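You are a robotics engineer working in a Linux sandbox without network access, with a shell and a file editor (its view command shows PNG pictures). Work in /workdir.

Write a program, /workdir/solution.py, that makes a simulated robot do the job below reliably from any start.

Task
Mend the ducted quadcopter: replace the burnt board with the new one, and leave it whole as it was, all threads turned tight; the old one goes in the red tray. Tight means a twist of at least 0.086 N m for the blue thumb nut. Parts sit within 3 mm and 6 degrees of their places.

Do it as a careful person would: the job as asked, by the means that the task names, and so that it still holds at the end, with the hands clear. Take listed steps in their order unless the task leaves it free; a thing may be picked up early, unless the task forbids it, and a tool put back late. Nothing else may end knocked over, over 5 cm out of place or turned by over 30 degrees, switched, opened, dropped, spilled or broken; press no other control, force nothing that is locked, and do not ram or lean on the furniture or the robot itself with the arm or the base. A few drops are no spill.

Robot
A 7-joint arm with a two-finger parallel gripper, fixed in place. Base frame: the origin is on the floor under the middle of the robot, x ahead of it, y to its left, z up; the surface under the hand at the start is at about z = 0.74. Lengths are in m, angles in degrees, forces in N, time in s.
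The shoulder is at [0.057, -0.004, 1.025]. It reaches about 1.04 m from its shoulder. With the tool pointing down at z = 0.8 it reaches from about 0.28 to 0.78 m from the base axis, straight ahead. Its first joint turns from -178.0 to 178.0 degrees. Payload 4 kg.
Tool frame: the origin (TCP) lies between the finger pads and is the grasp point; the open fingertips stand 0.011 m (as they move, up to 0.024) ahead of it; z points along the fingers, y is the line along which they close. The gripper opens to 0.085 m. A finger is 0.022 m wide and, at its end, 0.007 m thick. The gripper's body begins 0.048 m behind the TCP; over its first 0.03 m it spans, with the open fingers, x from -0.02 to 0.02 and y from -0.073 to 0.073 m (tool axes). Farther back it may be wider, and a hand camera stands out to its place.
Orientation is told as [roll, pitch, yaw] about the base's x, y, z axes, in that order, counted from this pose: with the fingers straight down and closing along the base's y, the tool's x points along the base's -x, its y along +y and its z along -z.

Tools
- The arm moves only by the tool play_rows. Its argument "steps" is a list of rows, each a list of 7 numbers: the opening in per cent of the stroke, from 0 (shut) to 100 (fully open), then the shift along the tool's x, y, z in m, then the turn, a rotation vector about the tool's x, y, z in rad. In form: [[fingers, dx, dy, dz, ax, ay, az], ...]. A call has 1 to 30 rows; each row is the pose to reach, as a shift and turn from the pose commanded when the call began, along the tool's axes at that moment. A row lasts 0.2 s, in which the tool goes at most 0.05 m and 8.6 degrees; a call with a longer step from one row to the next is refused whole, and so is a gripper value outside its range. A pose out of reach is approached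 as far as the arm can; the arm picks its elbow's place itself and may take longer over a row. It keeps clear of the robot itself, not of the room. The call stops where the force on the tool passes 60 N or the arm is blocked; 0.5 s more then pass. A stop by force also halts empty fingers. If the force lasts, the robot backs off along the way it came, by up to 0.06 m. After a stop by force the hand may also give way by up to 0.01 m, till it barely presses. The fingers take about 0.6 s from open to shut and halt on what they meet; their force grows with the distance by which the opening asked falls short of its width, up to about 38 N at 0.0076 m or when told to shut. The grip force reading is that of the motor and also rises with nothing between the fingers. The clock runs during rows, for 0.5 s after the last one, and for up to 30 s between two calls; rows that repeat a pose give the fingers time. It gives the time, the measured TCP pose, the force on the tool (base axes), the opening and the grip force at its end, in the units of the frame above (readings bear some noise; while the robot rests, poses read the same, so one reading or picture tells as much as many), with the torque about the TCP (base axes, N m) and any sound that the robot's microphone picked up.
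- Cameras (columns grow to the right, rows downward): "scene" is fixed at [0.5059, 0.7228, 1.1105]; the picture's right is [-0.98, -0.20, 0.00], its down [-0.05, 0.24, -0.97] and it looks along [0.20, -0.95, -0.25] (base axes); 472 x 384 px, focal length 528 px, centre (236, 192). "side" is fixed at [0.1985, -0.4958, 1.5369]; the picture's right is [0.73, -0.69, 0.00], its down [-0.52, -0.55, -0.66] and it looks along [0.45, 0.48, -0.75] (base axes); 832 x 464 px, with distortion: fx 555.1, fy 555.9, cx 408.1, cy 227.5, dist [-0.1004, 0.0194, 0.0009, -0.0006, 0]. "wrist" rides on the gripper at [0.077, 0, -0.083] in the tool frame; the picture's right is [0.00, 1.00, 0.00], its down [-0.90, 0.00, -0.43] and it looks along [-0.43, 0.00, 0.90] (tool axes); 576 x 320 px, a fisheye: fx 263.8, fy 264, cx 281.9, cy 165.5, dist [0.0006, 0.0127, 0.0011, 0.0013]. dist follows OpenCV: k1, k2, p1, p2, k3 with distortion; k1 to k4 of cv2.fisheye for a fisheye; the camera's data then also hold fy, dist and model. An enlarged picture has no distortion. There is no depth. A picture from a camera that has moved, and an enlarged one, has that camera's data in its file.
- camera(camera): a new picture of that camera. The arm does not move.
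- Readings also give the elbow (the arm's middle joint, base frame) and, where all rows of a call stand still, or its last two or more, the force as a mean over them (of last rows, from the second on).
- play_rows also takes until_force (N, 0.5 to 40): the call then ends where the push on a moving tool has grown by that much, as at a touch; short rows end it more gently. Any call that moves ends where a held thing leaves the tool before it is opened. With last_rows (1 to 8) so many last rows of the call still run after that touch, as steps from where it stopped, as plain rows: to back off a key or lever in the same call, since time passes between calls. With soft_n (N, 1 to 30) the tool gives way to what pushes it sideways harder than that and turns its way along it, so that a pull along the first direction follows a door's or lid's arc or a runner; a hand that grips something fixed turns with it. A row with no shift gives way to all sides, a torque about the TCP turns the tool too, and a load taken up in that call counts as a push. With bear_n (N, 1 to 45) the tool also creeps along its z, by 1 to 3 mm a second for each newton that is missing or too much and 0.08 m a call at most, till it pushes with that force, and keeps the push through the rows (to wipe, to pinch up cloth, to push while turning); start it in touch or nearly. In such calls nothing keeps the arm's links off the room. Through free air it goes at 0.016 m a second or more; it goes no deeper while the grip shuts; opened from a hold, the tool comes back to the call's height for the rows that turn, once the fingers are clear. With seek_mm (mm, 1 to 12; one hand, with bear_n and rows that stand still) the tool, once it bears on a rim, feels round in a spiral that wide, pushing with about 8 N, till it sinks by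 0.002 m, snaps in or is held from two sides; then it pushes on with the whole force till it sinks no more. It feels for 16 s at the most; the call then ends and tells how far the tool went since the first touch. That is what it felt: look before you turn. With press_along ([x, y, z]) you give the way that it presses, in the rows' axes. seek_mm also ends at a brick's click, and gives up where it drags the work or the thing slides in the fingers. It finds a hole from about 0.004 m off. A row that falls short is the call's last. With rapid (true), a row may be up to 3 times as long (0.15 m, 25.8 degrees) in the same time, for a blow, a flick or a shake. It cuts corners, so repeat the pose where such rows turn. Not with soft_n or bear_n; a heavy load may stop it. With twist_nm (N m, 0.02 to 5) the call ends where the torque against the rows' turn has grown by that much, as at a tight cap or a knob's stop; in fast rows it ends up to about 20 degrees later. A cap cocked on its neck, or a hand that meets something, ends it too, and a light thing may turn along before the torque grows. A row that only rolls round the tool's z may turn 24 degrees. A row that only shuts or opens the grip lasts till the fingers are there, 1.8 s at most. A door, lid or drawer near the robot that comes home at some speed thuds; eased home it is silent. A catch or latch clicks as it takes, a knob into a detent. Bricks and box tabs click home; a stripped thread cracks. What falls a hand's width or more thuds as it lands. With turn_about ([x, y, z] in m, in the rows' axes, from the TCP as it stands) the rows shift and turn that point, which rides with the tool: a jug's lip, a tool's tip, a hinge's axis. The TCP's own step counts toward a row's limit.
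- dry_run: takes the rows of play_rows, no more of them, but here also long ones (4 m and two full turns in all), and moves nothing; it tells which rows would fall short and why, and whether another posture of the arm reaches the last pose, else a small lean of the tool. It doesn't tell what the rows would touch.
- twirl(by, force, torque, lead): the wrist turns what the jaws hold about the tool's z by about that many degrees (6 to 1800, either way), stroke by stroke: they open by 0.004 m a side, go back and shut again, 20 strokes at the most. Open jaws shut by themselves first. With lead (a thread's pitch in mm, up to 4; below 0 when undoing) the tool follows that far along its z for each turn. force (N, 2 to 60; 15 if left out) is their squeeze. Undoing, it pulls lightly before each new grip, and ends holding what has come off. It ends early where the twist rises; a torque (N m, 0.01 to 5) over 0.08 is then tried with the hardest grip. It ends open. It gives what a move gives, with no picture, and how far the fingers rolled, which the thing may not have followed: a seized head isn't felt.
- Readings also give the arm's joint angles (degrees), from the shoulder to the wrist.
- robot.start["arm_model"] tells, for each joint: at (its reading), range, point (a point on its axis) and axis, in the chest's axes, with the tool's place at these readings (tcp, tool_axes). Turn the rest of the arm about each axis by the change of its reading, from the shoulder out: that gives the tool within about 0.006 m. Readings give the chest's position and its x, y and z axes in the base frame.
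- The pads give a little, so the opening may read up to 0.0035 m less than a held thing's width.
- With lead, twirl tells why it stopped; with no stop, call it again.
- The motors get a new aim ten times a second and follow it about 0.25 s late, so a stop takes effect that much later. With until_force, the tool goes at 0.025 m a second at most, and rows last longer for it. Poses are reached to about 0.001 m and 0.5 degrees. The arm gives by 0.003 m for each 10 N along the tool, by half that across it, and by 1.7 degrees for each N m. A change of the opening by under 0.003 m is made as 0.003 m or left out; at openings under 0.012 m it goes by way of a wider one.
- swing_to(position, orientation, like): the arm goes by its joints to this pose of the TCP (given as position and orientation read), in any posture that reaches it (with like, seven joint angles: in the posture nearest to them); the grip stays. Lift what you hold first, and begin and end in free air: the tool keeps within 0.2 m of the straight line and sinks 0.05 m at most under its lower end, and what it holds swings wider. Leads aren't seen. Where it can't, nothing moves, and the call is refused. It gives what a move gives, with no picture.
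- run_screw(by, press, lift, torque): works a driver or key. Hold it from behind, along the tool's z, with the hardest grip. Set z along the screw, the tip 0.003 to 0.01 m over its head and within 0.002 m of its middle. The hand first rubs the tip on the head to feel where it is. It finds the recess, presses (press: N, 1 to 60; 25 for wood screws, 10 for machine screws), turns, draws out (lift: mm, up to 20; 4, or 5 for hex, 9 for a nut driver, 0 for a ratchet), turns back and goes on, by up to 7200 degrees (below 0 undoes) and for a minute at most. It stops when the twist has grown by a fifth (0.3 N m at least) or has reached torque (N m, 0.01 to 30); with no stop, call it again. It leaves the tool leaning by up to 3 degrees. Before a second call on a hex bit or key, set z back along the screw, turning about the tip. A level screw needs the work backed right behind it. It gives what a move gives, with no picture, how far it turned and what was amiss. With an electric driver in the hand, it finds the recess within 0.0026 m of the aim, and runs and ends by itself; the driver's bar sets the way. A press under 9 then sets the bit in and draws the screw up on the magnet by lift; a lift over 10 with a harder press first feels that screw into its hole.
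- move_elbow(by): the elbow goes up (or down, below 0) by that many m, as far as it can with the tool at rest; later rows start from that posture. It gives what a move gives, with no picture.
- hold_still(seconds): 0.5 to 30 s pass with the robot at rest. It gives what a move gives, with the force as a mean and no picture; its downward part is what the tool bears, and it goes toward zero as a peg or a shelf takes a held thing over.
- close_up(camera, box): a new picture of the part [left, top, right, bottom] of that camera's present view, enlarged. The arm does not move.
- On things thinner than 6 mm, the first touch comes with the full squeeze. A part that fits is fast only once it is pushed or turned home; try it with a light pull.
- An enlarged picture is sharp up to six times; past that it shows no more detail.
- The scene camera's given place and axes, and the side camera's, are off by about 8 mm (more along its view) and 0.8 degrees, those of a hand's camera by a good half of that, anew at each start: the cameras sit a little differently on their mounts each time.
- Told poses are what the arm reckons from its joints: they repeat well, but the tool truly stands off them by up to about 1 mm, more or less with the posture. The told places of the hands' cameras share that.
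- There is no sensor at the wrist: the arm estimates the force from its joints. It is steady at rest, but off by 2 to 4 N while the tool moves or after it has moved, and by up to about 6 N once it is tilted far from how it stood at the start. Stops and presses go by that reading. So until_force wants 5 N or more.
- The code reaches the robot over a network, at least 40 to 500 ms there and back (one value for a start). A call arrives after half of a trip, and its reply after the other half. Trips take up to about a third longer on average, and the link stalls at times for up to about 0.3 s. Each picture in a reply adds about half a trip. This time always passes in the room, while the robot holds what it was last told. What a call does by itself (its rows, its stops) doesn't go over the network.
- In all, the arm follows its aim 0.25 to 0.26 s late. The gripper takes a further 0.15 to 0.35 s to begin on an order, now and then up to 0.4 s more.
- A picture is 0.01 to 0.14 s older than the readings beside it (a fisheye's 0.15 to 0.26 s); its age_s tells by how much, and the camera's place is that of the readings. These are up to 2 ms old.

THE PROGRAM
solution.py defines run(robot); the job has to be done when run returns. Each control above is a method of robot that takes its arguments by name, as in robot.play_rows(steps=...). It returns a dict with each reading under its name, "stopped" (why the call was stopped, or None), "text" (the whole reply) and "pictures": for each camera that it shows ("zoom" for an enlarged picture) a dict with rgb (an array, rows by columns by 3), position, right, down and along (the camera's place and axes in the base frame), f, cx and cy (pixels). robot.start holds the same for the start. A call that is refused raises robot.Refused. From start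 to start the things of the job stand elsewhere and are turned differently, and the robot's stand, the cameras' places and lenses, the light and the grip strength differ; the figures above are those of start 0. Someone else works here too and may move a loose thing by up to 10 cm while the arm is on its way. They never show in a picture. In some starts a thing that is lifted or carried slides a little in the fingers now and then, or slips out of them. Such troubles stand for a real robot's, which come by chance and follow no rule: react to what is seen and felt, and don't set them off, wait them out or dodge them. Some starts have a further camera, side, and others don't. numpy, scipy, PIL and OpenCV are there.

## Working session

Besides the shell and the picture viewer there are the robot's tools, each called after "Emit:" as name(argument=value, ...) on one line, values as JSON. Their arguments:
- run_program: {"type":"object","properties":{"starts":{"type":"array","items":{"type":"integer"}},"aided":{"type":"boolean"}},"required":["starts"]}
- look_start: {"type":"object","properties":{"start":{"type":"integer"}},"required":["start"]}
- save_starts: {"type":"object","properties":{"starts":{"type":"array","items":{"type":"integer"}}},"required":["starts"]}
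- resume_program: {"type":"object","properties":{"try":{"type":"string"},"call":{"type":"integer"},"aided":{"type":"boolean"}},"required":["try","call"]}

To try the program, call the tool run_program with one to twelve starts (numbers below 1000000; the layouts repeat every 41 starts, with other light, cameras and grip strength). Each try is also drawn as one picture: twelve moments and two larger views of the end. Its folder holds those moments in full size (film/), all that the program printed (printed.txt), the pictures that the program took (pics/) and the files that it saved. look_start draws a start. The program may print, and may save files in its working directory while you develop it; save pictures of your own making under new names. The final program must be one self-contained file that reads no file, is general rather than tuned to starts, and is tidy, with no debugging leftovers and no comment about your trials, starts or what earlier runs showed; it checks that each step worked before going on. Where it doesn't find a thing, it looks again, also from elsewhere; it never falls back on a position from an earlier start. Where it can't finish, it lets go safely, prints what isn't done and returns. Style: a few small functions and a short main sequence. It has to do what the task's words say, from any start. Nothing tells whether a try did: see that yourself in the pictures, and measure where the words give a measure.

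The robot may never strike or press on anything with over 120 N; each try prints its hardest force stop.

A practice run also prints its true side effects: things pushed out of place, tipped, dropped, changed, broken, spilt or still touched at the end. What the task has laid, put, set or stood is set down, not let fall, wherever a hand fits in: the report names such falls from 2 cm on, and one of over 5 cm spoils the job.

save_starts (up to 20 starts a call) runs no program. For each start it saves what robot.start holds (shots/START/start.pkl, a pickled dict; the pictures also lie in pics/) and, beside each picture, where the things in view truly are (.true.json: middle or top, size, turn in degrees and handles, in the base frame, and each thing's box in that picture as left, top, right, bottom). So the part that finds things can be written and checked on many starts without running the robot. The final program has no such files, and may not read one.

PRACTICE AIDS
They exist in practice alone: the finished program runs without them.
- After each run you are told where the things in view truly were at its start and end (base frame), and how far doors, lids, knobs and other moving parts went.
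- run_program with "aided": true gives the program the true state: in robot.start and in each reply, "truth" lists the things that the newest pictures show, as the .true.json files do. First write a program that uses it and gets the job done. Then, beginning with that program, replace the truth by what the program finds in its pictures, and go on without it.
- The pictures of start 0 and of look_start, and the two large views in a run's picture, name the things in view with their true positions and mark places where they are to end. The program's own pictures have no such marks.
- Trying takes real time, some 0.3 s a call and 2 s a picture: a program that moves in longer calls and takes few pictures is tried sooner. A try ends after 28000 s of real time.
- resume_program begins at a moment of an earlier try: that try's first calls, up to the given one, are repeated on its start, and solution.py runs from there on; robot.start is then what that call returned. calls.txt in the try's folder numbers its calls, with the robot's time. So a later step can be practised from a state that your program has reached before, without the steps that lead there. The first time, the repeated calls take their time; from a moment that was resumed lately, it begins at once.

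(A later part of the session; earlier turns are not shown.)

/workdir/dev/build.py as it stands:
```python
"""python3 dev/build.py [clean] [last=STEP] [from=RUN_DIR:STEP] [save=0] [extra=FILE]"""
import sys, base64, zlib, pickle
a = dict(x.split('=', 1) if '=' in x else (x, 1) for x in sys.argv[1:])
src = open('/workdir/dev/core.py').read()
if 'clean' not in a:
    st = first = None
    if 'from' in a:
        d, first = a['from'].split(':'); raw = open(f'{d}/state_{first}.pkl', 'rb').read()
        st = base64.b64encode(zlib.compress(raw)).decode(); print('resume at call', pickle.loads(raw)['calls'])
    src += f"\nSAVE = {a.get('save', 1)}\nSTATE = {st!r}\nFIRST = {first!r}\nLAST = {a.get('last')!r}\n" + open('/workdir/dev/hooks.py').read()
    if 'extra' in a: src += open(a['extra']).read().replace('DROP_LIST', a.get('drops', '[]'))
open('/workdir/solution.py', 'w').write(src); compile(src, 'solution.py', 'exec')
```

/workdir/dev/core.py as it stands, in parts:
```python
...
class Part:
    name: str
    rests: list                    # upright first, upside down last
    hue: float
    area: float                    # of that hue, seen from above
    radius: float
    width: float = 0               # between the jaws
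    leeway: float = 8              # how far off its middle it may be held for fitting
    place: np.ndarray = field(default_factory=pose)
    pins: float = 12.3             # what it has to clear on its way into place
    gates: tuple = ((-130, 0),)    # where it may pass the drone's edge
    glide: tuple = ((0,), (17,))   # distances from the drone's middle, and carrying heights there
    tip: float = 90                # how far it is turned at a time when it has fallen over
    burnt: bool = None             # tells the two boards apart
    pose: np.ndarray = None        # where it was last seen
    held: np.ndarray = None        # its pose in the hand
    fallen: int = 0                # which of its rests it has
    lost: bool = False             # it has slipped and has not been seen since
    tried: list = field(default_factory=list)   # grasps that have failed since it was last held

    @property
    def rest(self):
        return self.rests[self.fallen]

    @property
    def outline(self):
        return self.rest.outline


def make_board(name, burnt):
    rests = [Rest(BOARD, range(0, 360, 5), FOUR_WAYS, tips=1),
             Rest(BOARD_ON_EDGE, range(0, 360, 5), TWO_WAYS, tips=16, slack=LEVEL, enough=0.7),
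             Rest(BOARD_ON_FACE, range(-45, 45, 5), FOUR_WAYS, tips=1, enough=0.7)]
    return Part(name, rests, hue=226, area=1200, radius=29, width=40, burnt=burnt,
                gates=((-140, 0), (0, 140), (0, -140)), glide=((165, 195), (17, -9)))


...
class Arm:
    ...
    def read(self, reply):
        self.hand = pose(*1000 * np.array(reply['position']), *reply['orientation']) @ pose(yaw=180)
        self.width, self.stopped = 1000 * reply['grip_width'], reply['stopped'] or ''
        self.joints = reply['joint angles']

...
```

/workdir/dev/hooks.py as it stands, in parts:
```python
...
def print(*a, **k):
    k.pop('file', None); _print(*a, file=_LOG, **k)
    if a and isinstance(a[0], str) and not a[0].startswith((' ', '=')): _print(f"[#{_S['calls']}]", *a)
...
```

```bash
cd /workdir; sed -n 420,800p solution.py
```

```text
def spare_reach(hand):
    """How far the wrist may yet go before the arm is stretched out or folded up."""
    span = norm(placed(hand, np.array([0, 0, 309.5])) - [60, 0, 1025])
    return min(735 - span, span - 255)


class Arm:
    def __init__(self, robot):
        self.robot, self.opening, self.holding = robot, 85, False
        self.read(robot.start)
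        self.lens = lens = robot.start['pictures']['wrist']
        camera = pose(*1000 * np.array(lens['position']))
        axes = np.c_[lens['right'], lens['down'], lens['along']]
        camera[:3, :3] = Rotation.from_matrix(axes).as_matrix()
        self.mount = inv(self.hand) @ camera

    def read(self, reply):
        self.hand = pose(*1000 * np.array(reply['position']), *reply['orientation']) @ pose(yaw=180)
        self.width, self.stopped = 1000 * reply['grip_width'], reply['stopped'] or ''
        self.joints = reply['joint angles']

    def ask(self, name, **arguments):
        try:
            return getattr(self.robot, name)(**arguments)
        except self.robot.Refused as refusal:
            raise Trouble(refusal) from refusal

    def call(self, name, **arguments):
        self.read(self.ask(name, **arguments))

    def swing(self, goal):
        """Brings the arm to a pose with its elbow up and its wrist unwound, where it can."""
        *position, roll, pitch, yaw = numbers(goal @ pose(yaw=180))
        with suppress(Trouble):
            self.call('swing_to', position=[float(p / 1000) for p in position],
                      orientation=[float(roll), float(pitch), float(yaw)],
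                      like=[float(bearing(goal)), 25, 0, 80, 0, 75, 0])

    def move(self, goal, step=30, bend=np.array, **guard):
        """Goes to a pose, on a way that bend may alter; with a guard, tells of a touch."""
        while True:
            roll = self.joints[-1]
            way = [between(self.hand, roll, goal, share) for share in np.linspace(0, 1, 9)]
            length, angle = 8 * np.max([gap(*pair) for pair in zip(way, way[1:])], axis=0)
            count = int(max(length / step, angle / 7.5)) + 1
            rows = []
            for k in range(min(count, 22)):
                change = inv(self.hand) @ bend(between(self.hand, roll, goal, (k + 1) / count))
                turn = Rotation.from_matrix(change[:3, :3]).as_rotvec()
                row = np.r_[change[:3, 3] / 1000, turn] * [1, -1, -1, 1, -1, -1]
                rows.append([self.opening / 0.85, *row.tolist()])
            expected = self.hand @ change
            self.call('play_rows', steps=rows, **guard)
            if self.holding and (self.width < 5 or 'left the tool' in self.stopped):
                self.holding = False
                raise Trouble('the part slipped out of the fingers')
            if self.stopped and not guard:
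                raise Trouble(self.stopped)
            if not self.stopped and gap(self.hand, expected)[0] > 8:
                raise Trouble('the arm fell short of its goal')
            if self.stopped or count == len(rows):
                return bool(self.stopped)

    def feel(self, goal, step=2, force=TOUCH):
        return self.move(goal, step, until_force=force)

    def grip(self, opening):
        self.opening, self.holding = opening, False
        self.call('play_rows', steps=[[opening / 0.85, 0, 0, 0, 0, 0, 0]] * 4)

    def picture(self):
        return View(self.ask('camera', camera='wrist')['pictures']['wrist'], self.hand, self.mount)

    def close_up(self, points):
        """An enlarged picture of as much of these points as is in view."""
        pixels = project(self.lens, placed(inv(self.hand @ self.mount), points))
        size = self.lens['rgb'].shape[1::-1]
        middle = np.clip((pixels.max(0) + pixels.min(0)) / 2, 0, size)
        half = np.maximum(np.ptp(pixels, axis=0) / 2 + 4, 40)
        corners = np.clip([middle - half, middle + half], 0, size).astype(int)
        reply = self.ask('close_up', camera='wrist', box=corners.ravel().tolist())
        return View(reply['pictures']['zoom'], self.hand, self.mount)


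# ---------------------------------------------------------------- finding things

class Job:
    """The arm, the parts and what is known of where they are."""

    def __init__(self, robot):
        self.arm = Arm(robot)
        self.drone = None
        self.bare = np.zeros((len(MAP), len(MAP)), bool)
        self.old, self.new = make_board('burnt board', True), make_board('new board', False)
        self.nut, self.canopy, self.tray = make_nut(), make_canopy(), make_tray()
        self.parts = self.nut, self.canopy, self.old, self.new

    @property
    def table(self):
        return TABLE if self.drone is None else self.drone[2, 3] - STAND

    def others(self, part):
        """The things that may stand in that part's way."""
        return [item for item in (self.tray, self.nut, self.canopy, self.new) if item is not part]

    def aloft(self, hand):
        """That pose of the hand, drawn back along the fingers to the travelling height."""
        return hand @ pose(z=max(0, self.table + STAND + CRUISE - hand[2, 3]) / hand[2, 2])

    def travel(self, goal):
        for stop in (self.aloft(self.arm.hand), self.aloft(goal), goal):
            if max(gap(self.arm.hand, stop)) > 2:
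                self.arm.move(stop)


def look(arm, points, frame, margin):
    """A close-up of these points of a thing, with a margin all round."""
    return arm.close_up(np.vstack([placed(frame, points) + [*margin * c, 0] for c in CORNERS]))


def is_burnt(view, frame):
    """Whether the plug of a board with that pose is much darker than its white arrow."""
    u, v = view.pixels(placed(frame, np.array([[15.8, 0, 9], [-12.5, 0, 7]]))).T
    plug, arrow = map_coordinates(view.layers[..., LIGHT], [v, u], order=1)
    return plug < 0.5 * arrow


def recognise(view, part, guesses, allowance=0):
    """Notes how a part lies if it shows at one of the guesses, which are given by rest.
    An upright outline has inner edges too, so its score counts for more."""
    leans = [pose(), pose(roll=12), pose(roll=-12), pose(pitch=12), pose(pitch=-12)]
    sightings = []
    for fallen, frames in guesses.items():
        rest = part.rests[fallen]
        frame, quality = best_fit(view, rest.outline, frames, rest.slack)
        for _ in range(2):
            if rest.outline in (BOARD, CANOPY) and 0.2 < quality < 0.6:
                frame, quality = best_fit(view, rest.outline, [frame @ lean for lean in leans])
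        if quality >= rest.enough - allowance:
            sightings.append((quality + 0.4 * (not fallen), fallen, frame))
    if not sightings:
        return False
    _, fallen, frame = max(sightings)
    if not fallen and part.burnt not in (None, is_burnt(view, frame)):
        return False
    part.fallen, part.lost = fallen, False
    if tilt(frame) < 2.5:
        frame, _ = fit(view, part.outline, level(frame), np.minimum(part.rest.slack, LEVEL))
    part.pose = frame
    return True


def spot(arm, part, guess, sure=False):
    """Looks for the part round a rough place, however it lies.
    Where it is sure to be, the best of its fallen outlines will do."""
    view = look(arm, np.array([[0, 0, 0], [0, 0, part.width]]), guess, part.radius + 25)
    guesses = [(fallen, search(view, rest.outline, guess, rest.headings))
               for fallen, rest in enumerate(part.rests)]
    return (recognise(view, part, dict(guesses))
            or sure and recognise(view, part, dict(guesses[1:]), 0.35))


def see(arm, part):
    """Looks whether the part is still about where it was, and takes its pose anew."""
    view = look(arm, part.outline.points, part.pose, 8)
    return recognise(view, part, dict.fromkeys((0, part.fallen), [part.pose]), 0.1)


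def lookout(around, radius):
    return pose(yaw=around) @ pose(radius, 0, TABLE + 300, pitch=-15)


def unwind(job):
    """Goes high up and straightens the arm out, if its shoulder has wound itself up."""
    arm, goal = job.arm, lookout(bearing(job.arm.hand), 460)
    if max(abs(arm.joints[0] - bearing(arm.hand)), abs(arm.joints[2])) < 50:
        return
    for stop in (job.aloft(arm.hand), raised(job.aloft(arm.hand), 60), goal):
        with suppress(Trouble):
            arm.move(stop)
    if arm.hand[2, 3] > job.table + 160:
        arm.swing(goal)


def survey(job):
    """A wide picture; what it shows of bare table goes into the map."""
    view = job.arm.picture()
    _, saturation, value = colours(view, job.table)
    job.bare |= (saturation < 0.12) & (value > 0.65)
    return view


def near_drone(job, place):
    return norm((place - job.drone)[:2, 3]) < 125


def whereabouts(job, part, view):
    """Where the part may lie: on the table, or at some height on the drone."""
    yield from blobs(view, part, job.table)
    for height in (STAND, STAND - 25, STAND + 25) if part.width else ():
        yield from (at for at in blobs(view, part, job.table + height) if near_drone(job, at))
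    if part.lost:
        yield pose(*part.pose[:2, 3], job.table)
    if part.burnt is not None:
        yield from blobs(view, part, job.table, dark=True)


def spot_on_drone(job, part):
    """Looks for a small part on the drone; views from two sides tell how high it lies."""
    views = []
    for side in (70, -70):
        job.travel(job.drone @ pose(-20, side, 130))
        views.append(job.arm.picture())
    below_top, levels = 6, job.drone[2, 3] + part.place[2, 3] + 12 * np.arange(-2, 3)
    pairs = [pair for z in levels
             for pair in product(*(blobs(view, part, z - below_top) for view in views))
             if near_drone(job, pair[0]) and gap(*pair)[0] < 6]
    if not pairs:
        return False
    guess, _ = min(pairs, key=lambda pair: gap(*pair)[0])
    return spot(job.arm, part, raised(guess, below_top), sure=True)


def locate(job, part):
    """Seeks a part from where the hand is, and then from several places high up."""
    if part is job.nut and near_drone(job, part.pose) and spot_on_drone(job, part):
        return
    for stop in [None, *product((0, 20, -20), (600, 480)), (0, 380), (45, 480), (-45, 480)]:
        if stop:
            job.travel(lookout(bearing(job.drone) + stop[0], stop[1]))
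        if any(spot(job.arm, part, guess) for guess in whereabouts(job, part, survey(job))):
            return
    raise Trouble(f'the {part.name} is nowhere to be seen')


def seek_frame(arm, guess):
    """The frame's pose from the heads of its screws, or None if they do not show."""
    view = look(arm, FRAME.points, guess, 15)
    for height in (0, -6, 6):
        guesses = search(view, FRAME, raised(guess, height), range(-4, 5), 15)
        frame, quality = best_fit(view, FRAME, guesses)
        if quality > 0.65:
            return frame
    return None


def find_drone(job):
    arm, first = job.arm, bearing(job.arm.hand)
    whole = replace(job.canopy, rests=[Rest(WHOLE, range(0, 360, 3))], width=0)
    arm.swing(lookout(first, 500))
    for around in first + np.array([0, 30, -30, 60, -60, 100, -100]):
        arm.move(lookout(np.clip(around, -170, 170), 500))
        for guess in blobs(survey(job), whole, TABLE + STAND):
            if spot(arm, whole, guess) and (frame := seek_frame(arm, whole.pose)) is not None:
                job.drone = level(frame)
                return
    raise Trouble('the quadcopter is nowhere to be seen')


def see_drone(job):
    """Takes the drone's pose anew from where the hand is; the arm errs with its posture."""
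    view = look(job.arm, FRAME.points, job.drone, 8)
    frame, quality = fit(view, FRAME, job.drone, (2, 2, 1, 0, 0, 1))
    if quality < 0.25:
        raise Trouble('the frame does not show')
    job.drone = level(frame)


def calibrate(job):
    """Finds how the camera sits on the hand, from views all round and a touch on the canopy."""
    arm, sightings = job.arm, []
    for x, y, yaw in ((0, -15, 80), (0, 15, -80), (-60, 0, 0), (-10, 0, 0)):
        job.travel(job.drone @ pose(x, y, CRUISE + 10, yaw=yaw))
        if (frame := seek_frame(arm, job.drone)) is not None:
            sightings.append((arm.hand, inv(arm.hand @ arm.mount) @ frame))
    if len(sightings) < 3:
        raise Trouble('the frame does not show')

    def unpack(c):
        return arm.mount @ pose(*c[:6]), job.drone @ pose(*c[6:9], yaw=c[9])

    def misses(c):
        mount, drone = unpack(c)
        errors = [numbers(inv(drone) @ hand @ mount @ seen) for hand, seen in sightings]
        return np.r_[np.ravel(errors * np.repeat([1, 3], 3)), c[:6] * np.repeat([0.05, 1], 3)]

    arm.mount, job.drone = unpack(least_squares(misses, np.zeros(10), loss='soft_l1').x)
    arm.grip(12)
    roof = job.drone @ pose(z=30 + fingertips(12))
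    job.travel(raised(roof, 30))
    if not arm.feel(raised(roof, -30), 1.5):
        raise Trouble('the fingers did not meet the canopy')
    error = arm.hand[2, 3] - roof[2, 3]
    arm.mount, job.drone = raised(arm.mount, error), raised(job.drone, error)
    arm.move(job.aloft(arm.hand))
    arm.grip(85)
    for part in (job.nut, job.canopy, job.old):
        part.pose = job.drone @ part.place


def get_bearings(job):
    find_drone(job)
    calibrate(job)
    job.travel(lookout(bearing(job.drone), 600))
    locate(job, job.new)
    locate(job, job.tray)
    job.travel(lookout(bearing(job.drone), 450))
    survey(job)


# ---------------------------------------------------------------- picking up and setting down

def outside_frame(x, y):
    """How far points lie outside the ducts and the plate's ends, seen from above."""
    discs = [(*duct, 47) for duct in DUCTS] + [(-59, 0, 26), (59, 0, 26)]
    return np.min([np.hypot(x - a, y - b) - radius for a, b, radius in discs], axis=0)


def clearance(job, part, points):
    """How near points come to the frame, the leaflet behind its tail, or other parts."""
    x, y, z = placed(inv(job.drone), points).T
    leaflet = max(100, (inv(job.drone) @ part.pose)[0, 3] + 32) + 0.55 * (z + STAND)
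    gaps = [leaflet - x, np.maximum(outside_frame(x, y), z)]
    for other in job.others(part):
        bulk = other.outline.points[other.outline.points[:, 2] > 5]
        local = placed(inv(other.pose), points)
        gaps.append(np.c_[local - bulk.max(0), (bulk.min(0) - local)[:, :2]].max(1))
    return np.min(gaps)


def fittable(job, part, held):
    """Whether a part that is held like this can go straight into its place."""
    hand = job.drone @ part.place @ inv(held)
    tips = placed(inv(held), np.array([0, 0, -fingertips(part.width)]))
    return (not part.fallen and abs(tips[:2]).max() < part.leeway and tilt(held) < 11
            and abs(twist(hand)) < 135 and (tilt(held) < 2 or spare_reach(job.aloft(hand)) > 8))


def grasps(part):
    """Ways to hold a part: the hand's heading on it, offset along it and lean."""
    offsets = min(7, 0.4 * abs(part.outline.points[:, 0]).max()) * np.array([0, 1, -1, 2, -2])
    return product(part.rest.turns, offsets, (0, 9, -9, 18, -18, 30, -30, 45, -45))


def choose_grasp(job, part, ways):
    """The hand's pose in the part's frame: clear of other things, within reach, plain,
    and unlike those that were tried in vain."""
    points, options = hand_points(part.width + 8), []
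    for turn, offset, lean in ways:
        tips = pose(offset, 0, part.rest.tips + 11 * abs(np.sin(np.radians(lean))), pitch=lean)
        grasp = pose(yaw=turn) @ tips @ pose(z=fingertips(part.width))
        grasp[2, 3] += max(0, job.table + 1.5 - placed(part.pose @ grasp, points)[:, 2].min())
        hand = part.pose @ grasp
        way = np.vstack([placed(hand @ pose(z=back), points) for back in (0, 15, 30, 45)])
        room = clearance(job, part, way)
        reach = min(spare_reach(job.aloft(hand)), spare_reach(raised(hand, 50)))
        alike = sum(min(gap(grasp, other @ pose(yaw=yaw))[1] for yaw in TWO_WAYS) < 20
                    for other in part.tried)
        cost = (3 * max(0, 6 - room) + 3 * max(0, -room) + 3 * max(0, 8 - reach)
                + 3 * max(0, abs(twist(hand)) - 150) + 0.3 * abs(offset) + 0.01 * abs(turn)
                + 0.3 * abs(lean) + 0.5 * max(0, abs(lean) - 18) + grasp[2, 3]
                + 4 * (not fittable(job, part, inv(grasp))) + 5 * (turn in ASKEW) + 10 * alike)
        options.append((cost, grasp))
    return min(options, key=lambda option: option[0])[1]


def check_grip(job, part):
    """Takes the part's pose in the hand anew, as it may have slid; tells whether it shows."""
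    if part.fallen:
        return False
    arm = job.arm
    expected = arm.hand @ part.held
    view = look(arm, part.outline.points, expected, 10)
    frame, quality = fit(view, part.outline, expected, (1, 1, 1, 0.2, 0.2, 1))
    if quality < 0.45 or gap(frame, expected)[0] > 1.5:
        guesses = [expected, *search(view, part.outline, expected, [0], 15)]
        frame, quality = best_fit(view, part.outline, guesses)
    if quality > 0.4:
        part.held = inv(arm.hand) @ frame
```

```bash
cd /workdir; sed -n 800,1190p solution.py
```

```text
        part.held = inv(arm.hand) @ frame
    return quality > 0.4


def pinch_crosswise(job, part, grasp):
    """Centres a round part under the hand, where there is room to turn."""
    arm, points = job.arm, hand_points(part.width + 8)
    way = [part.pose @ pose(yaw=yaw) @ grasp for yaw in
           np.linspace(0, -np.copysign(90, twist(arm.hand)), 5)]
    if tilt(way[0]) > 4 or min(clearance(job, part, placed(hand, points)) for hand in way) < 3:
        return
    arm.feel(way[-1])
    arm.grip(0)
    aside = (inv(arm.hand) @ part.pose)[1, 3]
    part.pose[:3, 3] -= aside * arm.hand[:3, 1]
    arm.grip(part.width + 8)
    arm.feel(part.pose @ grasp)


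def lift(job, part):
    """Raises the gripped part off its pins, or out from under the frame and up past it."""
    arm = job.arm
    x, y, z = placed(inv(job.drone) @ arm.hand @ part.held, part.outline.points).T
    if z.max() < -10 and outside_frame(x, y).min() < 4:
        shifts = sorted(product(range(-48, 49, 3), repeat=2), key=norm)
        shift = max(shifts, key=lambda s: min(4, outside_frame(x + s[0], y + s[1]).min()))
        arm.feel(job.drone @ pose(*shift, 2) @ inv(job.drone) @ arm.hand)
    arm.move(raised(arm.hand, max(16, 10 - z.min())), 4)


def approach(job, part, grasp, hidden):
    """Brings the open fingers round the part and takes its pose anew on the way.
    Stops short where it does not show, unless it is known to be hidden."""
    arm = job.arm
    job.travel(job.aloft(part.pose @ grasp))
    arm.grip(part.width + 8)
    for back in (29 + 3 * (part is job.canopy), 12):
        if not (see(arm, part) or hidden):
            return False
        arm.feel(part.pose @ grasp @ pose(z=back), 5)
    arm.feel(part.pose @ grasp)
    return True


def pinch(job, part, grasp):
    """Shuts the fingers on the part; tells whether they hold it."""
    arm = job.arm
    if gap(arm.hand, part.pose @ grasp)[0] > 3:
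        return False
    if part.outline is NUT:
        pinch_crosswise(job, part, grasp)
    arm.grip(0)
    if abs(arm.width - part.width) < (5 if part.fallen else 2.5):
        arm.holding, part.held = True, inv(arm.hand) @ part.pose
    else:
        arm.grip(part.width + 12)
    return arm.holding


def pick_up(job, part, ways=None):
    hidden = False
    for _ in range(TRIES):
        unwind(job)
        grasp, before = choose_grasp(job, part, ways or grasps(part)), part.pose
        part.tried.append(grasp)
        if not approach(job, part, grasp, hidden):
            part.tried.pop()
            locate(job, part)
            hidden = gap(before, part.pose)[0] < 4
            ways = ways if hidden else None
        elif pinch(job, part, grasp):
            part.tried.clear()
            lift(job, part)
            check_grip(job, part)
            return
        else:
            hidden = False
    raise Trouble(f'the {part.name} cannot be gripped')


def release(job, part):
    job.arm.grip(part.width + 8)
    part.pose, part.held = job.arm.hand @ part.held, None
    job.arm.move(job.aloft(job.arm.hand), 15)


def over(part, spot):
    """The hand's pose that stands the held part on a spot; the spot's heading is the hand's."""
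    return spot @ pose(yaw=heading(part.held)) @ inv(part.held)


def carry(job, part, goal):
    """Takes the held part to over a goal: low, and past the open ducts by one of its gates."""
    def in_drone(hand):
        return inv(job.drone) @ hand @ part.held

    def low(hand):
        frame = in_drone(hand)
        underside = frame[2, 3] - part.radius * np.sin(np.radians(tilt(frame)))
        return raised(hand, np.interp(norm(frame[:2, 3]), *part.glide) - underside)

    inner, outer = sorted(map(in_drone, (job.arm.hand, goal)), key=lambda end: norm(end[:2, 3]))
    job.arm.move(low(job.arm.hand))
    if norm(inner[:2, 3]) < 70 and norm(outer[:2, 3]) > 110:
        gate = min(part.gates, key=lambda gate: norm(gate - outer[:2, 3]))
        job.arm.move(low(job.drone @ pose(*gate - inner[:2, 3]) @ inner @ inv(part.held)), bend=low)
    job.arm.move(low(goal), bend=low)


def set_down(job, part, spot, early=5):
    """Lowers the part till it stands and lets go; keeps hold if it touches too early."""
    job.arm.feel(raised(over(part, spot), 12), 5)
    check_grip(job, part)
    job.arm.feel(raised(over(part, spot), -6), 1.5)
    if job.arm.hand[2, 3] - over(part, spot)[2, 3] > early:
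        return False
    release(job, part)
    part.pose = level(raised(part.pose, spot[2, 3] - part.pose[2, 3]))
    return True


def free_spot(job, part, margin, blocked):
    """A place on bare table near the part's gate, beside the lane that leads there."""
    x, y = np.meshgrid(MAP, MAP, indexing='ij')
    along, aside, _ = placed(inv(job.drone), np.dstack([x, y, 0 * x])).transpose(2, 0, 1)
    taken = [(spot, part.radius + 30) for spot in blocked]
    taken += [(other.pose, other.radius + 15) for other in job.others(part)]
    room = np.min([CELL * cv2.distanceTransform(np.uint8(job.bare), cv2.DIST_L2, 5),
                   outside_frame(along, aside),
                   *(np.hypot(x - at[0, 3], y - at[1, 3]) - size for at, size in taken)], axis=0)
    faults = part.radius + margin - room, 55 - abs(aside), abs(np.hypot(x, y) - 520) - 150
    best = np.argmin(np.hypot(along - part.gates[0][0], aside) + 20 * np.maximum(0, faults).sum(0))
    return pose(x.flat[best], y.flat[best], job.table)


def park(job, part, margin=25, across=False):
    """Stands the held part on the table, if need be across the arm, and looks how it lies."""
    roll = -heading(part.held) % 180 - 90 if across else -heading(part.held) / 2
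    blocked = []
    for early in (5, 5, 60):
        spot = free_spot(job, part, margin, blocked)
        spot = max((spot @ pose(yaw=bearing(spot) + turn) for turn in (roll, 90, -90)),
                   key=lambda turned: min(8, spare_reach(over(part, turned))))
        carry(job, part, over(part, spot))
        if set_down(job, part, spot, early):
            return see(job.arm, part) or locate(job, part)
        blocked.append(spot)
    raise Trouble(f'there is no room for the {part.name}')


def tip_up(job, part):
    """Turns a fallen part toward upright: it is picked up with the hand leaning
    one way and let go with the hand leaning the other."""
    arm, tips = job.arm, pose(z=-fingertips(part.width))
    upside_down = part.rest is part.rests[-1]
    park(job, part, 90, across=True)
    pick_up(job, part, [(0, -4 * upside_down, 30)])
    *_, lean, _ = numbers(inv(part.held))
    if lean < 25:
        return park(job, part)
    arm.move(arm.hand @ tips @ pose(pitch=-part.tip) @ inv(tips))
    arm.feel(raised(arm.hand, job.table + part.radius + 8 - (arm.hand @ tips)[2, 3]), 5)
    arm.feel(raised(arm.hand, -part.radius - 8), 1)
    part.lost = True
    release(job, part)
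    job.travel(lookout(bearing(part.pose), 460))
    locate(job, part)


def in_tray(job, part):
    return (abs((inv(job.tray.pose) @ part.pose)[:3, 3]) < (40, 50, 9)).all()


def lay_in_tray(job, part):
    for _ in range(3):
        carry(job, part, over(part, job.tray.pose))
        if not see(job.arm, job.tray):
            locate(job, job.tray)
        elif set_down(job, part, raised(job.tray.pose, 3)):
            break
    if not (part.held is None and see(job.arm, part) and in_tray(job, part)):
        raise Trouble(f'the {part.name} is not in the tray')


# ---------------------------------------------------------------- taking apart and fitting

def insert(job, part, depth):
    """Lines the held part up with its place and lowers it to that height over it."""
    arm = job.arm

    def goal(height):
        return raised(job.drone @ part.place @ inv(part.held), height)

    carry(job, part, goal(0))
    for _ in range(3):
        arm.move(goal(part.pins + 7), 8)
        if not (check_grip(job, part) and fittable(job, part, part.held)):
            break
        see_drone(job)
        arm.move(goal(part.pins + 2), 2)
        arm.feel(goal(depth - 2), 1)
        if arm.hand[2, 3] < goal(depth + 2)[2, 3]:
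            return
    raise Trouble(f'the {part.name} does not go into its place')


def in_place(job, part, depth=0):
    """Looks whether the part sits in its place, or at most that far above it."""
    job.travel(job.aloft(job.drone @ part.place))
    see_drone(job)
    home = job.drone @ part.place
    part.pose = raised(home, depth)
    if not see(job.arm, part):
        locate(job, part)
        return False
    x, y, z, *angles = numbers(inv(home) @ part.pose)
    return np.hypot(x, y) < 2.2 and -2.5 < z < depth + 2.5 and norm(angles) < 4


def take_for_fitting(job, part):
    for _ in range(TRIES):
        pick_up(job, part)
        if fittable(job, part, part.held):
            return
        (tip_up if part.fallen else park)(job, part)
    raise Trouble(f'the {part.name} cannot be held for fitting')


def fit_part(job, part, depth=0):
    take_for_fitting(job, part)
    insert(job, part, depth)
    release(job, part)
    if not in_place(job, part, depth):
        raise Trouble(f'the {part.name} does not sit in its place')


def on_stud(job):
    return gap(job.nut.pose, job.drone @ job.nut.place)[0] < 10


def grip_nut(job, depth):
    """Grips the nut on its stud, where it stands that far over its seat."""
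    arm, nut = job.arm, job.nut
    grasp = nut.place @ pose(z=depth + 3.7 + fingertips(nut.width))
    job.travel(job.aloft(job.drone @ grasp))
    arm.grip(nut.width + 10)
    arm.feel(job.drone @ grasp @ pose(z=16), 5)
    see_drone(job)
    arm.feel(job.drone @ grasp)
    arm.grip(0)
    if abs(arm.width - nut.width) > 2.5:
        arm.grip(nut.width + 10)
        job.travel(lookout(bearing(job.drone), 600))
        locate(job, nut)
        raise Trouble('the nut is not on its stud')


def unscrew(job):
    """Undoes the nut and ends holding it; grips it anew now and then, as the fingers creep up."""
    for depth in (0, 2, 4, 5, 5):
        grip_nut(job, depth)
        job.arm.call('twirl', by=-1440, lead=-PITCH, force=35)
        if 'come off' in job.arm.stopped:
            return job.arm.grip(0)
        job.arm.grip(job.nut.width + 10)
    raise Trouble('the nut does not come off')


def screw_down(job, calls):
    """Turns the nut till the twist is reached; the last call settles for less."""
    for torque in [TIGHT] * calls + [0.75 * TIGHT]:
        job.arm.call('twirl', by=1440, lead=PITCH, force=25, torque=torque)
        if 'torque asked for' in job.arm.stopped:
            return
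    raise Trouble('the nut does not get tight')


def remove_nut(job):
    arm, nut = job.arm, job.nut
    if on_stud(job):
        unscrew(job)
        arm.holding, nut.held = True, pose(z=-4.5 - fingertips(nut.width))
        arm.move(raised(arm.hand, 8), 3)
        check_grip(job, nut)
    else:
        pick_up(job, nut)
    park(job, nut)


def remove_canopy(job):
    pick_up(job, job.canopy)
    park(job, job.canopy)


def remove_old_board(job):
    if not in_tray(job, job.old):
        take_for_fitting(job, job.old)
        lay_in_tray(job, job.old)


def fit_new_board(job):
    fit_part(job, job.new)


def fit_canopy(job):
    fit_part(job, job.canopy)


def tighten_nut(job):
    arm, nut = job.arm, job.nut
    if not on_stud(job):
        if not in_place(job, job.canopy):
            fit_canopy(job)
        fit_part(job, nut, 5.5)
    grip_nut(job, 5.5)
    screw_down(job, 4)
    screw_down(job, 2)
    arm.grip(nut.width + 10)
    if not (in_place(job, nut) and in_place(job, job.canopy)):
        remove_nut(job)
        raise Trouble('the nut does not hold the canopy down')


def lower_anyhow(job, part):
    """Brings the held part down onto bare table with the hand upright, however it then lies."""
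    spot = free_spot(job, part, 25, [])
    hand = spot @ pose(z=fingertips(part.width), yaw=bearing(spot))
    job.travel(job.aloft(hand))
    job.arm.feel(hand)


def let_go(job):
    """Sets down whatever is held and lifts the hand clear."""
    arm = job.arm
    for part in job.parts:
        for put_down in (park, lower_anyhow):
            if part.held is not None and arm.holding:
                with suppress(Trouble):
                    unwind(job)
                    put_down(job, part)
        if part.held is not None:
            part.pose, part.held, part.lost = arm.hand @ part.held, None, True
    arm.grip(min(85, arm.width + 8))
    unwind(job)
    arm.move(job.aloft(arm.hand))


def recover(job):
    let_go(job)
    for part in job.parts:
        if part.lost:
            locate(job, part)


def persist(job, step):
    """Does a step, and does it again after a mishap."""
    for attempt in range(TRIES):
        try:
            if attempt:
                recover(job)
            return step(job)
        except Trouble as trouble:
            print(f'{step.__name__}: {trouble}')
    raise Trouble('too many mishaps')


STEPS = [get_bearings, remove_nut, remove_canopy, remove_old_board,
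         fit_new_board, fit_canopy, tighten_nut]


def run(robot):
    job, to_do = Job(robot), list(STEPS)
    with suppress(Trouble):
        while to_do:
            persist(job, to_do[0])
            to_do.pop(0)
    with suppress(Trouble):
        persist(job, let_go)
        job.arm.move(raised(job.arm.hand, 80) if to_do else lookout(bearing(job.drone), 500))
    if to_do:
        print('Not done:', ', '.join(step.__name__ for step in to_do))
    else:
        print('The quadcopter is mended.')
```

```bash
cd /workdir; ls runs | tail -12; cat dev/show.py | head -50; python3 dev/show.py 041_start18 255 285
```

```text
040_start3
040_start32
040_start37
040_start7
041_start12
041_start18
041_start25
041_start3
041_start32
041_start37
041_start51
041_start7
import sys,re
d,a,b=sys.argv[1],int(sys.argv[2]),int(sys.argv[3]); keep=sys.argv[4] if len(sys.argv)>4 else 'msgh'
n=0
for l in open(f'/workdir/runs/{d}/log.txt'):
    m=re.match(r'  #(\d+)',l)
    if m: n=int(m[1])
    if not a<=n<=b: continue
    kind='m' if m or l.startswith('      >') else 'f' if l.startswith('    fit') else 'h' if l.startswith('   held') else 'g' if l.startswith('   grasp') else 's' if l.startswith('   ') else 't'
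    if kind in keep+'t':
        l=re.sub(r'(\.\d)\d',r'\1',l); l=re.sub(r' +',' ',l).replace('play_rows ','').replace("'until_force': 7, ",'U ').replace("'",'').replace('[ ','[').replace(' ]',']')
        l=re.sub(r'\{centre.*?(yaw.*?tilt: \d+).*',r'\1',l); l=re.sub(r' F\[.*?\]','',l)
        print((f'{n}' if kind in 'sgh' and 'm' not in keep else '')+l.rstrip()[:130])
 #255 t588 {n: 4, g: 48} -> [0.1 -2.4 23.6 0.6 -8.9 89.7] w48.9 g0 j[-32, 64, -51, 64, 38, 70, 77]
 #256 t589 {n: 3, g: 48} -> [0.3 -9.7 67.9 0.4 -9. 89.7] w48.9 g0 j[-32, 62, -54, 62, 38, 75, 78]
 #257 t592 {n: 13, g: 48} -> [-0.2 0.4 67.9 -0.2 -0.1 -0.1] w48.9 g0 j[-19, 53, -29, 66, 25, 67, -9]
 new board seen rest0 [659.5 -64.9 786.1 0. 0. 0.0] yaw: -90.0, tilt: 0
===== fit_canopy after call 259 cpu 23
 grasp canopy [0. 0. 24.9 0. 0. 0.] clear 47.3 reach 184.6 twist 0
 #260 t595 {n: 8, g: 48} -> [-200.1 -57.6 67.9 0. -0.2 -14.4] w48.9 g0 j[-38, 32, -29, 108, 21, 45, -17]
 #261 t597 {n: 4, g: 59} -> [-199.8 -57.7 67.9 0. -0.1 -14.4] w58.8 g0 j[-38, 32, -29, 107, 21, 46, -17]
 canopy seen rest0 [458.7 -122.8 737.4 0. 0. -14.6] yaw: -105.0, tilt: 0
 #263 t600 {U n: 12, g: 59} -> [-200.9 -56.0 8.5 0.1 0. -14.9] w58.8 g0 j[-34, 38, -24, 111, 25, 36, -21]
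 canopy seen rest0 [458.7 -123. 737.8 0. 0. -14.3] yaw: -105.0, tilt: 0
 #265 t602 {U n: 4, g: 59} -> [-200.2 -56.5 -10.9 -0. 0.1 -14.5] w58.8 g0 j[-33, 41, -22, 111, 27, 33, -22]
 #266 t604 {U n: 7, g: 59} -> [-199.8 -56.7 -22.8 -0. 0.1 -14.5] w58.8 g0 j[-32, 42, -21, 111, 28, 32, -22]
 #267 t606 {n: 4, g: 0} -> [-199.8 -56.7 -22.5 0. 0. -14.5] w50.8 g39 j[-32, 42, -21, 111, 28, 32, -22]
 #268 t609 {n: 14, g: 0} -> [-200.2 -56.9 32.7 0. 0. -14.4] w50.8 g39 j[-36, 36, -27, 109, 24, 40, -19]
 held [-0.7 -0.3 -25.5 -0.0 0.1 -0.0] was [-0.5 -0.2 -25.5 0. 0. 0.0]
 #270 t610 {n: 1, g: 0} -> [-200.3 -57.2 42.1 0.1 0. -14.5] w50.8 g39 j[-36, 35, -27, 109, 23, 42, -19]
 #271 t611 {n: 3, g: 0} -> [-178.7 -0.2 42.0 0.1 0.1 -0.] w50.8 g39 j[-30, 37, -30, 107, 26, 43, -15]
 #272 t614 {n: 6, g: 0} -> [-36.6 1.2 48.4 -0.4 6.6 0.1] w50.4 g39 j[-19, 54, -29, 67, 25, 71, -9]
 > stops so far: 1
 > stopped in row 6: the arm was blocked; the commanded pose is now the measured one
fit_canopy: stopped in row 6: the arm was blocked; the commanded pose is now the measured one
 #273 t615 {n: 1, g: 0} -> [-38.4 -0.0 49.0 -0.4 6.7 0.1] w50.4 g39 j[-19, 54, -29, 68, 25, 71, -9]
 > stops so far: 1
 #274 t616 {n: 5, g: 0} -> [-176.3 0.0 52.0 -0.4 6.5 -0.] w50.4 g39 j[-28, 39, -31, 100, 24, 55, -14]
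 > stops so far: 1
 #275 t617 {n: 3, g: 0} -> [-198.8 -56.0 42.5 0. -0.1 -15.] w50.4 g38 j[-36, 35, -28, 109, 24, 42, -20]
 > stops so far: 1
 #276 t620 {U n: 11, g: 0} -> [-199.5 -56.7 -9.6 0. -0.1 -14.9] w50.4 g39 j[-33, 41, -23, 111, 27, 34, -23]
 > stops so far: 1
 held [-2.3 -0.0 -33.1 -0.2 0.6 0.1] was [-0.7 -0.3 -25.5 -0.0 0.1 -0.0]
 #278 t622 {U n: 7, g: 0} -> [-198.9 -57.3 -13.2 0.3 0.2 -15.] w50.4 g38 j[-33, 41, -23, 111, 27, 34, -23]
 > stops so far: 1
 > stopped in row 6: the force on the tool changed by as much as was asked; the commanded pose now lies on the rows line, as far a
 #279 t624 {n: 4, g: 59} -> [-199.1 -57.3 -13.1 0.2 -0.5 -15.] w58.4 g0 j[-33, 41, -23, 111, 28, 32, -23]
 > stops so far: 1
 #280 t626 {n: 6, g: 59} -> [-199.6 -56.5 68.1 0.2 -0.5 -15.] w58.4 g0 j[-37, 32, -28, 108, 21, 45, -17]
 > stops so far: 1
 canopy seen rest0 [457.4 -122.4 737.7 0. 0. -14.6] yaw: -105.0, tilt: 0
 #282 t628 {n: 4, g: 66} -> [-199.5 -56.6 68.0 0.2 -0.5 -15.] w66.4 g0 j[-37, 32, -28, 108, 21, 45, -17]
 > stops so far: 1
 #283 t629 {n: 1, g: 66} -> [-199.5 -56.6 68.0 0.2 -0.5 -15.] w66.4 g0 j[-37, 32, -28, 108, 21, 45, -17]
 > stops so far: 1
 grasp canopy [0. 0. 24.9 0. 0. 0.] clear 47.0 reach 183.2 twist 0
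 #284 t630 {n: 1, g: 66} -> [-201.8 -56.6 68.0 -0.1 -0.1 -15.] w66.4 g0 j[-37, 32, -28, 108, 21, 45, -17]
 > stops so far: 1
 #285 t632 {n: 4, g: 59} -> [-202.1 -56.7 68.0 0.1 0.1 -15.] w58.4 g0 j[-37, 32, -28, 108, 21, 45, -17]
 > stops so far: 1
 canopy seen rest0 [457.3 -122.2 737.5 0. 0. -14.6] yaw: -105.0, tilt: 0
```

```bash
cd /workdir; cat runs/041_start3/printed.txt | cut -c1-220 | head -80; ls runs/041_start3 | head -30
```

```text
[#62] DROP nut at [31, -2, 37] -> ([47, -3, 12], 90)
[#104] DROP canopy at [-194, 37, 17] -> ([-193, -64, -33], 175)
[#228] fit_canopy: the arm fell short of its goal
[#250] fit_canopy: the part slipped out of the fingers
[#267] fit_canopy: stopped in row 7: the arm was blocked; the commanded pose is now the measured one
[#301] fit_canopy: the arm fell short of its goal
[#445] fit_canopy: the arm fell short of its goal
[#447] fit_canopy: the arm fell short of its goal
[#449] fit_canopy: the arm fell short of its goal
[#451] fit_canopy: the arm fell short of its goal
[#453] fit_canopy: the arm fell short of its goal
[#455] fit_canopy: the arm fell short of its goal
[#457] fit_canopy: the arm fell short of its goal
[#459] fit_canopy: the arm fell short of its goal
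[#461] fit_canopy: the arm fell short of its goal
[#501] fit_canopy: stopped in row 7: the force on the tool passed its limit at 60 N (the readings are from after the stop); the commanded pose is now the measured one
[#507] Not done: fit_canopy, tighten_nut
calls.txt
film
film.png
log.txt
o004.jpg
o005.jpg
o007.jpg
o009.jpg
o011.jpg
o013.jpg
o022.jpg
o024.jpg
o030.jpg
o040.jpg
o050.jpg
o056.jpg
o070.jpg
o073.jpg
o075.jpg
o087.jpg
o090.jpg
o092.jpg
o097.jpg
o108.jpg
o109.jpg
o112.jpg
o115.jpg
o117.jpg
o120.jpg
o122.jpg
```

```bash
cd /workdir; python3 - <<'E'
import re,glob,numpy as np
for f in sorted(glob.glob('runs/*/log.txt')):
    step=''
    for l in open(f):
        if l.startswith('====='): step=l.split()[1]
        m=re.match(r'\s+held \[(.*?)\] was \[(.*?)\]',l)
        if m:
            a,b=[np.array(x.split(),float) for x in m.groups()]
            d=a-b
            if np.linalg.norm(d[:3])>2.5: print(f.split('/')[1],step,np.round(d,1))
E
```

```text
011_start0 remove_nut [-1.  -0.2 -4.9 -0.3 -0.4 -0. ]
011_start0 tighten_nut [-1.7 -0.8 -1.9  1.2  1.3  0. ]
011_start0 tighten_nut [-1.9  0.5 -2.2  1.2  1.6 -0. ]
011_start0 tighten_nut [-2.1  0.4 -1.6 -1.3  1.6  0. ]
014_start18 remove_canopy [ 0.1  0.3 -2.7 -1.8 -2.4 -0.4]
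014_start18 fit_canopy [ 1.1 -0.2 -2.8  0.6 -2.2 -0.3]
014_start19 remove_nut [-4.2 -0.6  0.  -0.   0.   0. ]
014_start19 remove_old_board [  2.    0.1  -2.4 -10.8  -0.3  -0.1]
014_start7 fit_new_board [-0.2  0.6 -3.6  0.4  5.   0.3]
014_start7 fit_new_board [-1.4 -0.  -3.2  0.   9.  -0.2]
016_start10 tighten_nut [ -6.6  -0.8 -10.2   0.    0.    4.6]
016_start10 tighten_nut [  -2.7   -0.7   -5.7    0.     0.  -357.5]
016_start10 tighten_nut [-1.8  0.8 -2.6  0.   0.  -2. ]
016_start10 tighten_nut [-2.7  0.4 -5.1  0.8  0.  -1.7]
016_start10 tighten_nut [-4.1  0.5 -7.4  1.3  0.  -2.5]
017_start10 tighten_nut [  9.2  -0.9  -5.4  -1.9 -18.5  -0.1]
017_start10 tighten_nut [  7.3  -1.   -6.6  -1.9 -17.   -0. ]
017_start10 tighten_nut [-2.6 -0.1 -0.7  9.1  2.   0. ]
022_start18 remove_canopy [ 0.5 -0.1 -2.6 -0.1 -2.2  0. ]
022_start18 remove_canopy [-0.3  1.6 -2.7  2.2  1.3 -1.3]
022_start21 remove_old_board [ 0.   0.  -3.2  0.4  0.   0. ]
022_start22 remove_nut [ 0.3 -0.2  3.   0.8 -0.6  0. ]
022_start3 remove_old_board [ 0.   0.  -4.5  0.1  0.4 -0.4]
027_start5 get_bearings [ -3.   -0.   -3.1 -12.6  -1.   -0.4]
029_start49 fit_new_board [-0.   0.  -3.2 -0.1  0.6  0.1]
029_start88 remove_nut [-0.3  0.2  2.5  0.2  0.6 -0. ]
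029_start88 fit_canopy [ 0.8 -2.2 -2.7 -6.4  0.2  2.2]
029_start88 fit_canopy [-16.1  -1.3   3.   -7.1   8.    0.7]
029_start88 fit_canopy [-5.7 -0.1  5.  -0.2 -2.  -0.2]
030_start43 remove_nut [ 1.1 -0.2  3.6 -0.4  0.1  0. ]
030_start88 remove_nut [ 0.   0.4 -4.  -0.   4.5 -0. ]
030_start91 remove_nut [ 0.6  0.2  2.5  0.4  0.2 -0. ]
031_start43 remove_nut [-0.5 -0.2  2.9  0.6  0.3 -0. ]
031_start46 remove_nut [-0.3 -0.2 -2.7  0.6 -0.1 -0. ]
032_start45 remove_nut [-0.2  0.2 -5.2  1.6  4.4 -0.1]
032_start45 remove_nut [ 0.6  0.8 -4.7  1.2  4.   1.2]
032_start47 fit_canopy [-5.9  0.2  3.6 -0.4  3.7 -0.1]
032_start47 fit_canopy [-11.8   1.4   4.7   6.8   7.4  -1.3]
032_start47 fit_canopy [-4.1 -0.   2.8  0.   1.6 -0.3]
032_start47 fit_canopy [-16.    1.5   4.    7.1   8.1  -1.2]
032_start70 remove_nut [ 0.2  0.   2.7  0.4 -0.5 -0. ]
033_start101 remove_canopy [ 0.2 -0.  -2.6 -0.4 -2.7  0.8]
033_start101 fit_new_board [ 0.  -0.1 -3.8 -0.1  0.6  0.2]
033_start108 remove_nut [-0.4 -0.2  2.7 -0.6  0.7  0. ]
033_start110 remove_nut [ 0.2 -0.2  2.6  0.4 -1.  -0. ]
036_start38 remove_old_board [ 0.  -0.  -4.9 -0.  -0.5  0. ]
038_start37 remove_nut [ 0.7  0.2  4.4  0.2 -0.4  0. ]
039_start12 remove_nut [ 0.4 -0.3  2.7 -0.7 -0.6 -0. ]
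039_start18 remove_nut [ 0.3 -0.1  2.6 -0.4 -1.7  0. ]
039_start37 remove_nut [0.5 0.2 6.1 0.  0.1 0. ]
040_start0 remove_nut [ 4.7 -5.2  3.8 -2.3 -8.3 -0. ]
041_start18 fit_canopy [-1.6  0.2 -7.6 -0.1  0.4  0.2]
041_start25 remove_nut [ 0.9  0.3 -3.5  0.3  4.1  0.4]
041_start3 fit_canopy [-1.1  0.8 -2.3 -0.5 -1.8 -0.7]
041_start37 remove_old_board [-0.   0.4 -5.1 -0.2  0.3  0.2]
```

```bash
cd /workdir; python3 dev/show.py 041_start3 98 130 msgh | head -70;  python3 dev/show.py 041_start3 205 270 sgh | head -70
```

```text
 #98 t342 {n: 1, g: 0} -> [0.2 -0.8 42.7 -0.3 0. 0.0] w50.8 g37 j[-10, 46, 3, 79, -2, 55, 13]
 #99 t344 {n: 7, g: 0} -> [-179.3 0.4 42.8 -0.4 -0.2 0.0] w50.8 g36 j[-15, 29, 2, 116, -1, 35, 18]
 #100 t345 {n: 4, g: 0} -> [-202.7 55.3 43.4 -0.4 0. 0.0] w66.3 g0 j[-8, 26, 2, 122, -1, 32, 10]
 #101 t347 hold_still {seconds: 1} -> [-202.6 55.1 43.2 -0.4 0. 0.0] w66.3 g0 j[-8, 26, 2, 122, -1, 32, 10]
DROP canopy at [-194, 37, 17] -> ([-193, -64, -33], 175)
 #105 t349 {n: 4, g: 74} -> [-202.6 55.1 43.3 -0.4 0. 0.0] w74.2 g0 j[-8, 26, 2, 122, -1, 32, 10]
 #106 t350 {n: 1, g: 74} -> [-202.4 55.7 68.6 -0.4 -0.1 0.1] w74.2 g0 j[-7, 22, 2, 120, -1, 37, 10]
 canopy NOT seen rest0 yaw: 52.0, tilt: 175
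 canopy NOT seen rest0 yaw: 52.0, tilt: 175
 #110 t354 {n: 9, g: 74} -> [-20.4 2.6 252.8 0.2 -14.8 -10.1] w74.2 g0 j[-9, 22, 5, 82, -3, 61, 4]
 canopy seen rest0 [404.1 -181.7 737.3 -9.1 -6.2 -35.1] yaw: 52.0, tilt: 175
 grasp canopy [0. 0. 29.3 0. 0. 0.] clear 24.2 reach 128.2 twist -12
 #113 t358 {n: 10, g: 74} -> [-204.5 -46.3 68.3 -9.1 -6.5 -34.5] w74.2 g0 j[-3, 24, 17, 120, 6, 33, -22]
 #114 t360 {n: 4, g: 59} -> [-205.0 -46.3 68.0 -9.1 -6.5 -34.4] w58.4 g0 j[-3, 24, 17, 120, 6, 33, -22]
 canopy NOT seen rest0 yaw: 52.0, tilt: 175
 canopy seen rest0 [415.0 -175.7 748.6 6.3 -13.8 -38.2] yaw: 52.0, tilt: 175
 grasp canopy [0. 0. 24.9 0. 0. 0.] clear 21.7 reach 62.0 twist -15
 #118 t362 {n: 3, g: 59} -> [-220.8 -57.0 68.2 6.4 -13.7 -37.9] w58.4 g0 j[-34, 18, -3, 131, -13, 16, 6]
 #119 t364 {n: 4, g: 59} -> [-221.1 -57.1 67.9 6.4 -13.6 -37.9] w58.4 g0 j[-34, 19, -3, 131, -13, 16, 6]
 canopy seen rest0 [416.1 -174.1 748.2 11.5 -13.1 -40.2] yaw: 52.0, tilt: 175
 #121 t367 {U n: 11, g: 59} -> [-210.1 -62.2 17.2 11.6 -13.4 -39.6] w58.4 g0 j[-49, 30, -18, 132, -18, 5, 14]
 canopy seen rest0 [414.6 -174.5 763.1 0.8 4.3 -37.8] yaw: 52.0, tilt: 175
 #123 t369 {U n: 4, g: 59} -> [-192.5 -64.2 13.8 0.7 4.3 -37.2] w58.4 g0 j[-23, 35, 7, 111, -9, 39, -2]
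 #124 t371 {U n: 6, g: 59} -> [-193.3 -63.0 2.3 0.8 4.2 -37.2] w58.4 g0 j[-23, 37, 7, 111, -9, 37, -2]
 #125 t374 {n: 4, g: 0} -> [-192.2 -64.2 5.3 1. 4.3 -37.5] w0.0 g27 j[-23, 36, 7, 111, -9, 37, -2]
 #126 t376 {n: 4, g: 63} -> [-192.2 -64.2 5.3 0.9 4.4 -37.5] w63.4 g0 j[-23, 36, 7, 111, -9, 38, -2]
 grasp canopy [0. 0. 24.9 0. 0. 0.] clear 19.3 reach 190.5 twist -15
 #127 t378 {n: 3, g: 63} -> [-190.5 -67.2 65.6 0.9 4.4 -37.5] w63.4 g0 j[-22, 30, 8, 108, -8, 48, -3]
 #128 t378 {n: 1, g: 63} -> [-189.3 -67.9 67.4 0.9 4.4 -37.5] w63.4 g0 j[-22, 30, 8, 107, -8, 48, -3]
 #129 t380 {n: 4, g: 59} -> [-190.2 -67.1 67.3 0.9 4.4 -37.0] w59.1 g0 j[-22, 30, 8, 107, -7, 48, -3]
 canopy seen rest0 [419.4 -168.0 763.4 -1.5 5.3 -36.9] yaw: 53.0, tilt: 175
205 held [6.9 0.0 -26.9 -0.3 9. -0.0] was [6.9 0.0 -26.8 -0.3 9.0 -0.0]
213 new board seen rest0 [609.6 -114.6 786.9 0. 0. -0.2] yaw: -90.0, tilt: 0
===== fit_canopy after call 215 cpu 15
213 grasp canopy [0. 0. 24.9 0. 0. 0.] clear 126.4 reach 52.4 twist 1
217 canopy seen rest0 [430.5 142.0 744.0 1.9 -16.4 17.6] yaw: 108.0, tilt: 175
219 canopy seen rest0 [430.0 139.9 748.8 -6.2 -13.0 19.2] yaw: 108.0, tilt: 175
224 held [0.5 -0.4 -25.5 0.1 -0.0 0.4] was [0.2 -0.2 -24.7 0.0 -0.2 0.1]
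fit_canopy: the arm fell short of its goal
236 canopy seen rest0 [407.6 -56.9 746.5 1.2 -7.5 -8.1] yaw: 82.0, tilt: 175
236 grasp canopy [0. 0. 24.9 0. 0. 0.] clear 68.1 reach 72.3 twist -0
240 canopy seen rest0 [408.7 -56.6 746.7 0.6 -9.6 -8.1] yaw: 82.0, tilt: 175
242 canopy seen rest0 [409.0 -56.8 749.2 0.4 -14.7 -8.2] yaw: 82.0, tilt: 175
247 held [-0.4 0.0 -24.6 -0.2 0.6 -0.2] was [-0.8 0.1 -24.9 -0.1 0.4 -0.2]
fit_canopy: the part slipped out of the fingers
252 canopy seen rest0 [403.5 -114.8 743.9 0.5 -3.0 0.3] yaw: 91.0, tilt: 175
252 grasp canopy [0. 0. 24.9 0. 0. 0.] clear 40.4 reach 114.4 twist 16
256 canopy seen rest0 [407.6 -114.7 749.8 0.5 -15.3 0.4] yaw: 91.0, tilt: 175
258 canopy seen rest0 [407.1 -114.2 747.5 0.6 -9.3 0.4] yaw: 91.0, tilt: 175
263 held [-0.5 0.1 -23.8 -0.4 1.3 -0.1] was [-0.4 0.0 -25.2 -0.0 0.0 -0.3]
fit_canopy: stopped in row 7: the arm was blocked; the commanded pose is now the measured one
```

```bash
cd /workdir; python3 - <<'E'
p='dev/core.py'; s=open(p).read()
assert s.count("glide: tuple = ((0,), (17,))")==1 and s.count("glide=((165, 195), (17, -9))")==1
s=s.replace("glide: tuple = ((0,), (17,))","glide: tuple = ((0,), (22,))").replace("glide=((165, 195), (17, -9))","glide=((165, 195), (20, -9))")
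open(p,'w').write(s)
E
cp dev/core.py dev/core_v7.py; python3 dev/build.py clean; cmp solution.py dev/core.py && echo same; python3 -m pyflakes solution.py 2>&1 | head; awk 'length>100' solution.py | wc -l
```

```text
same
python3.13: No module named pyflakes
0
```

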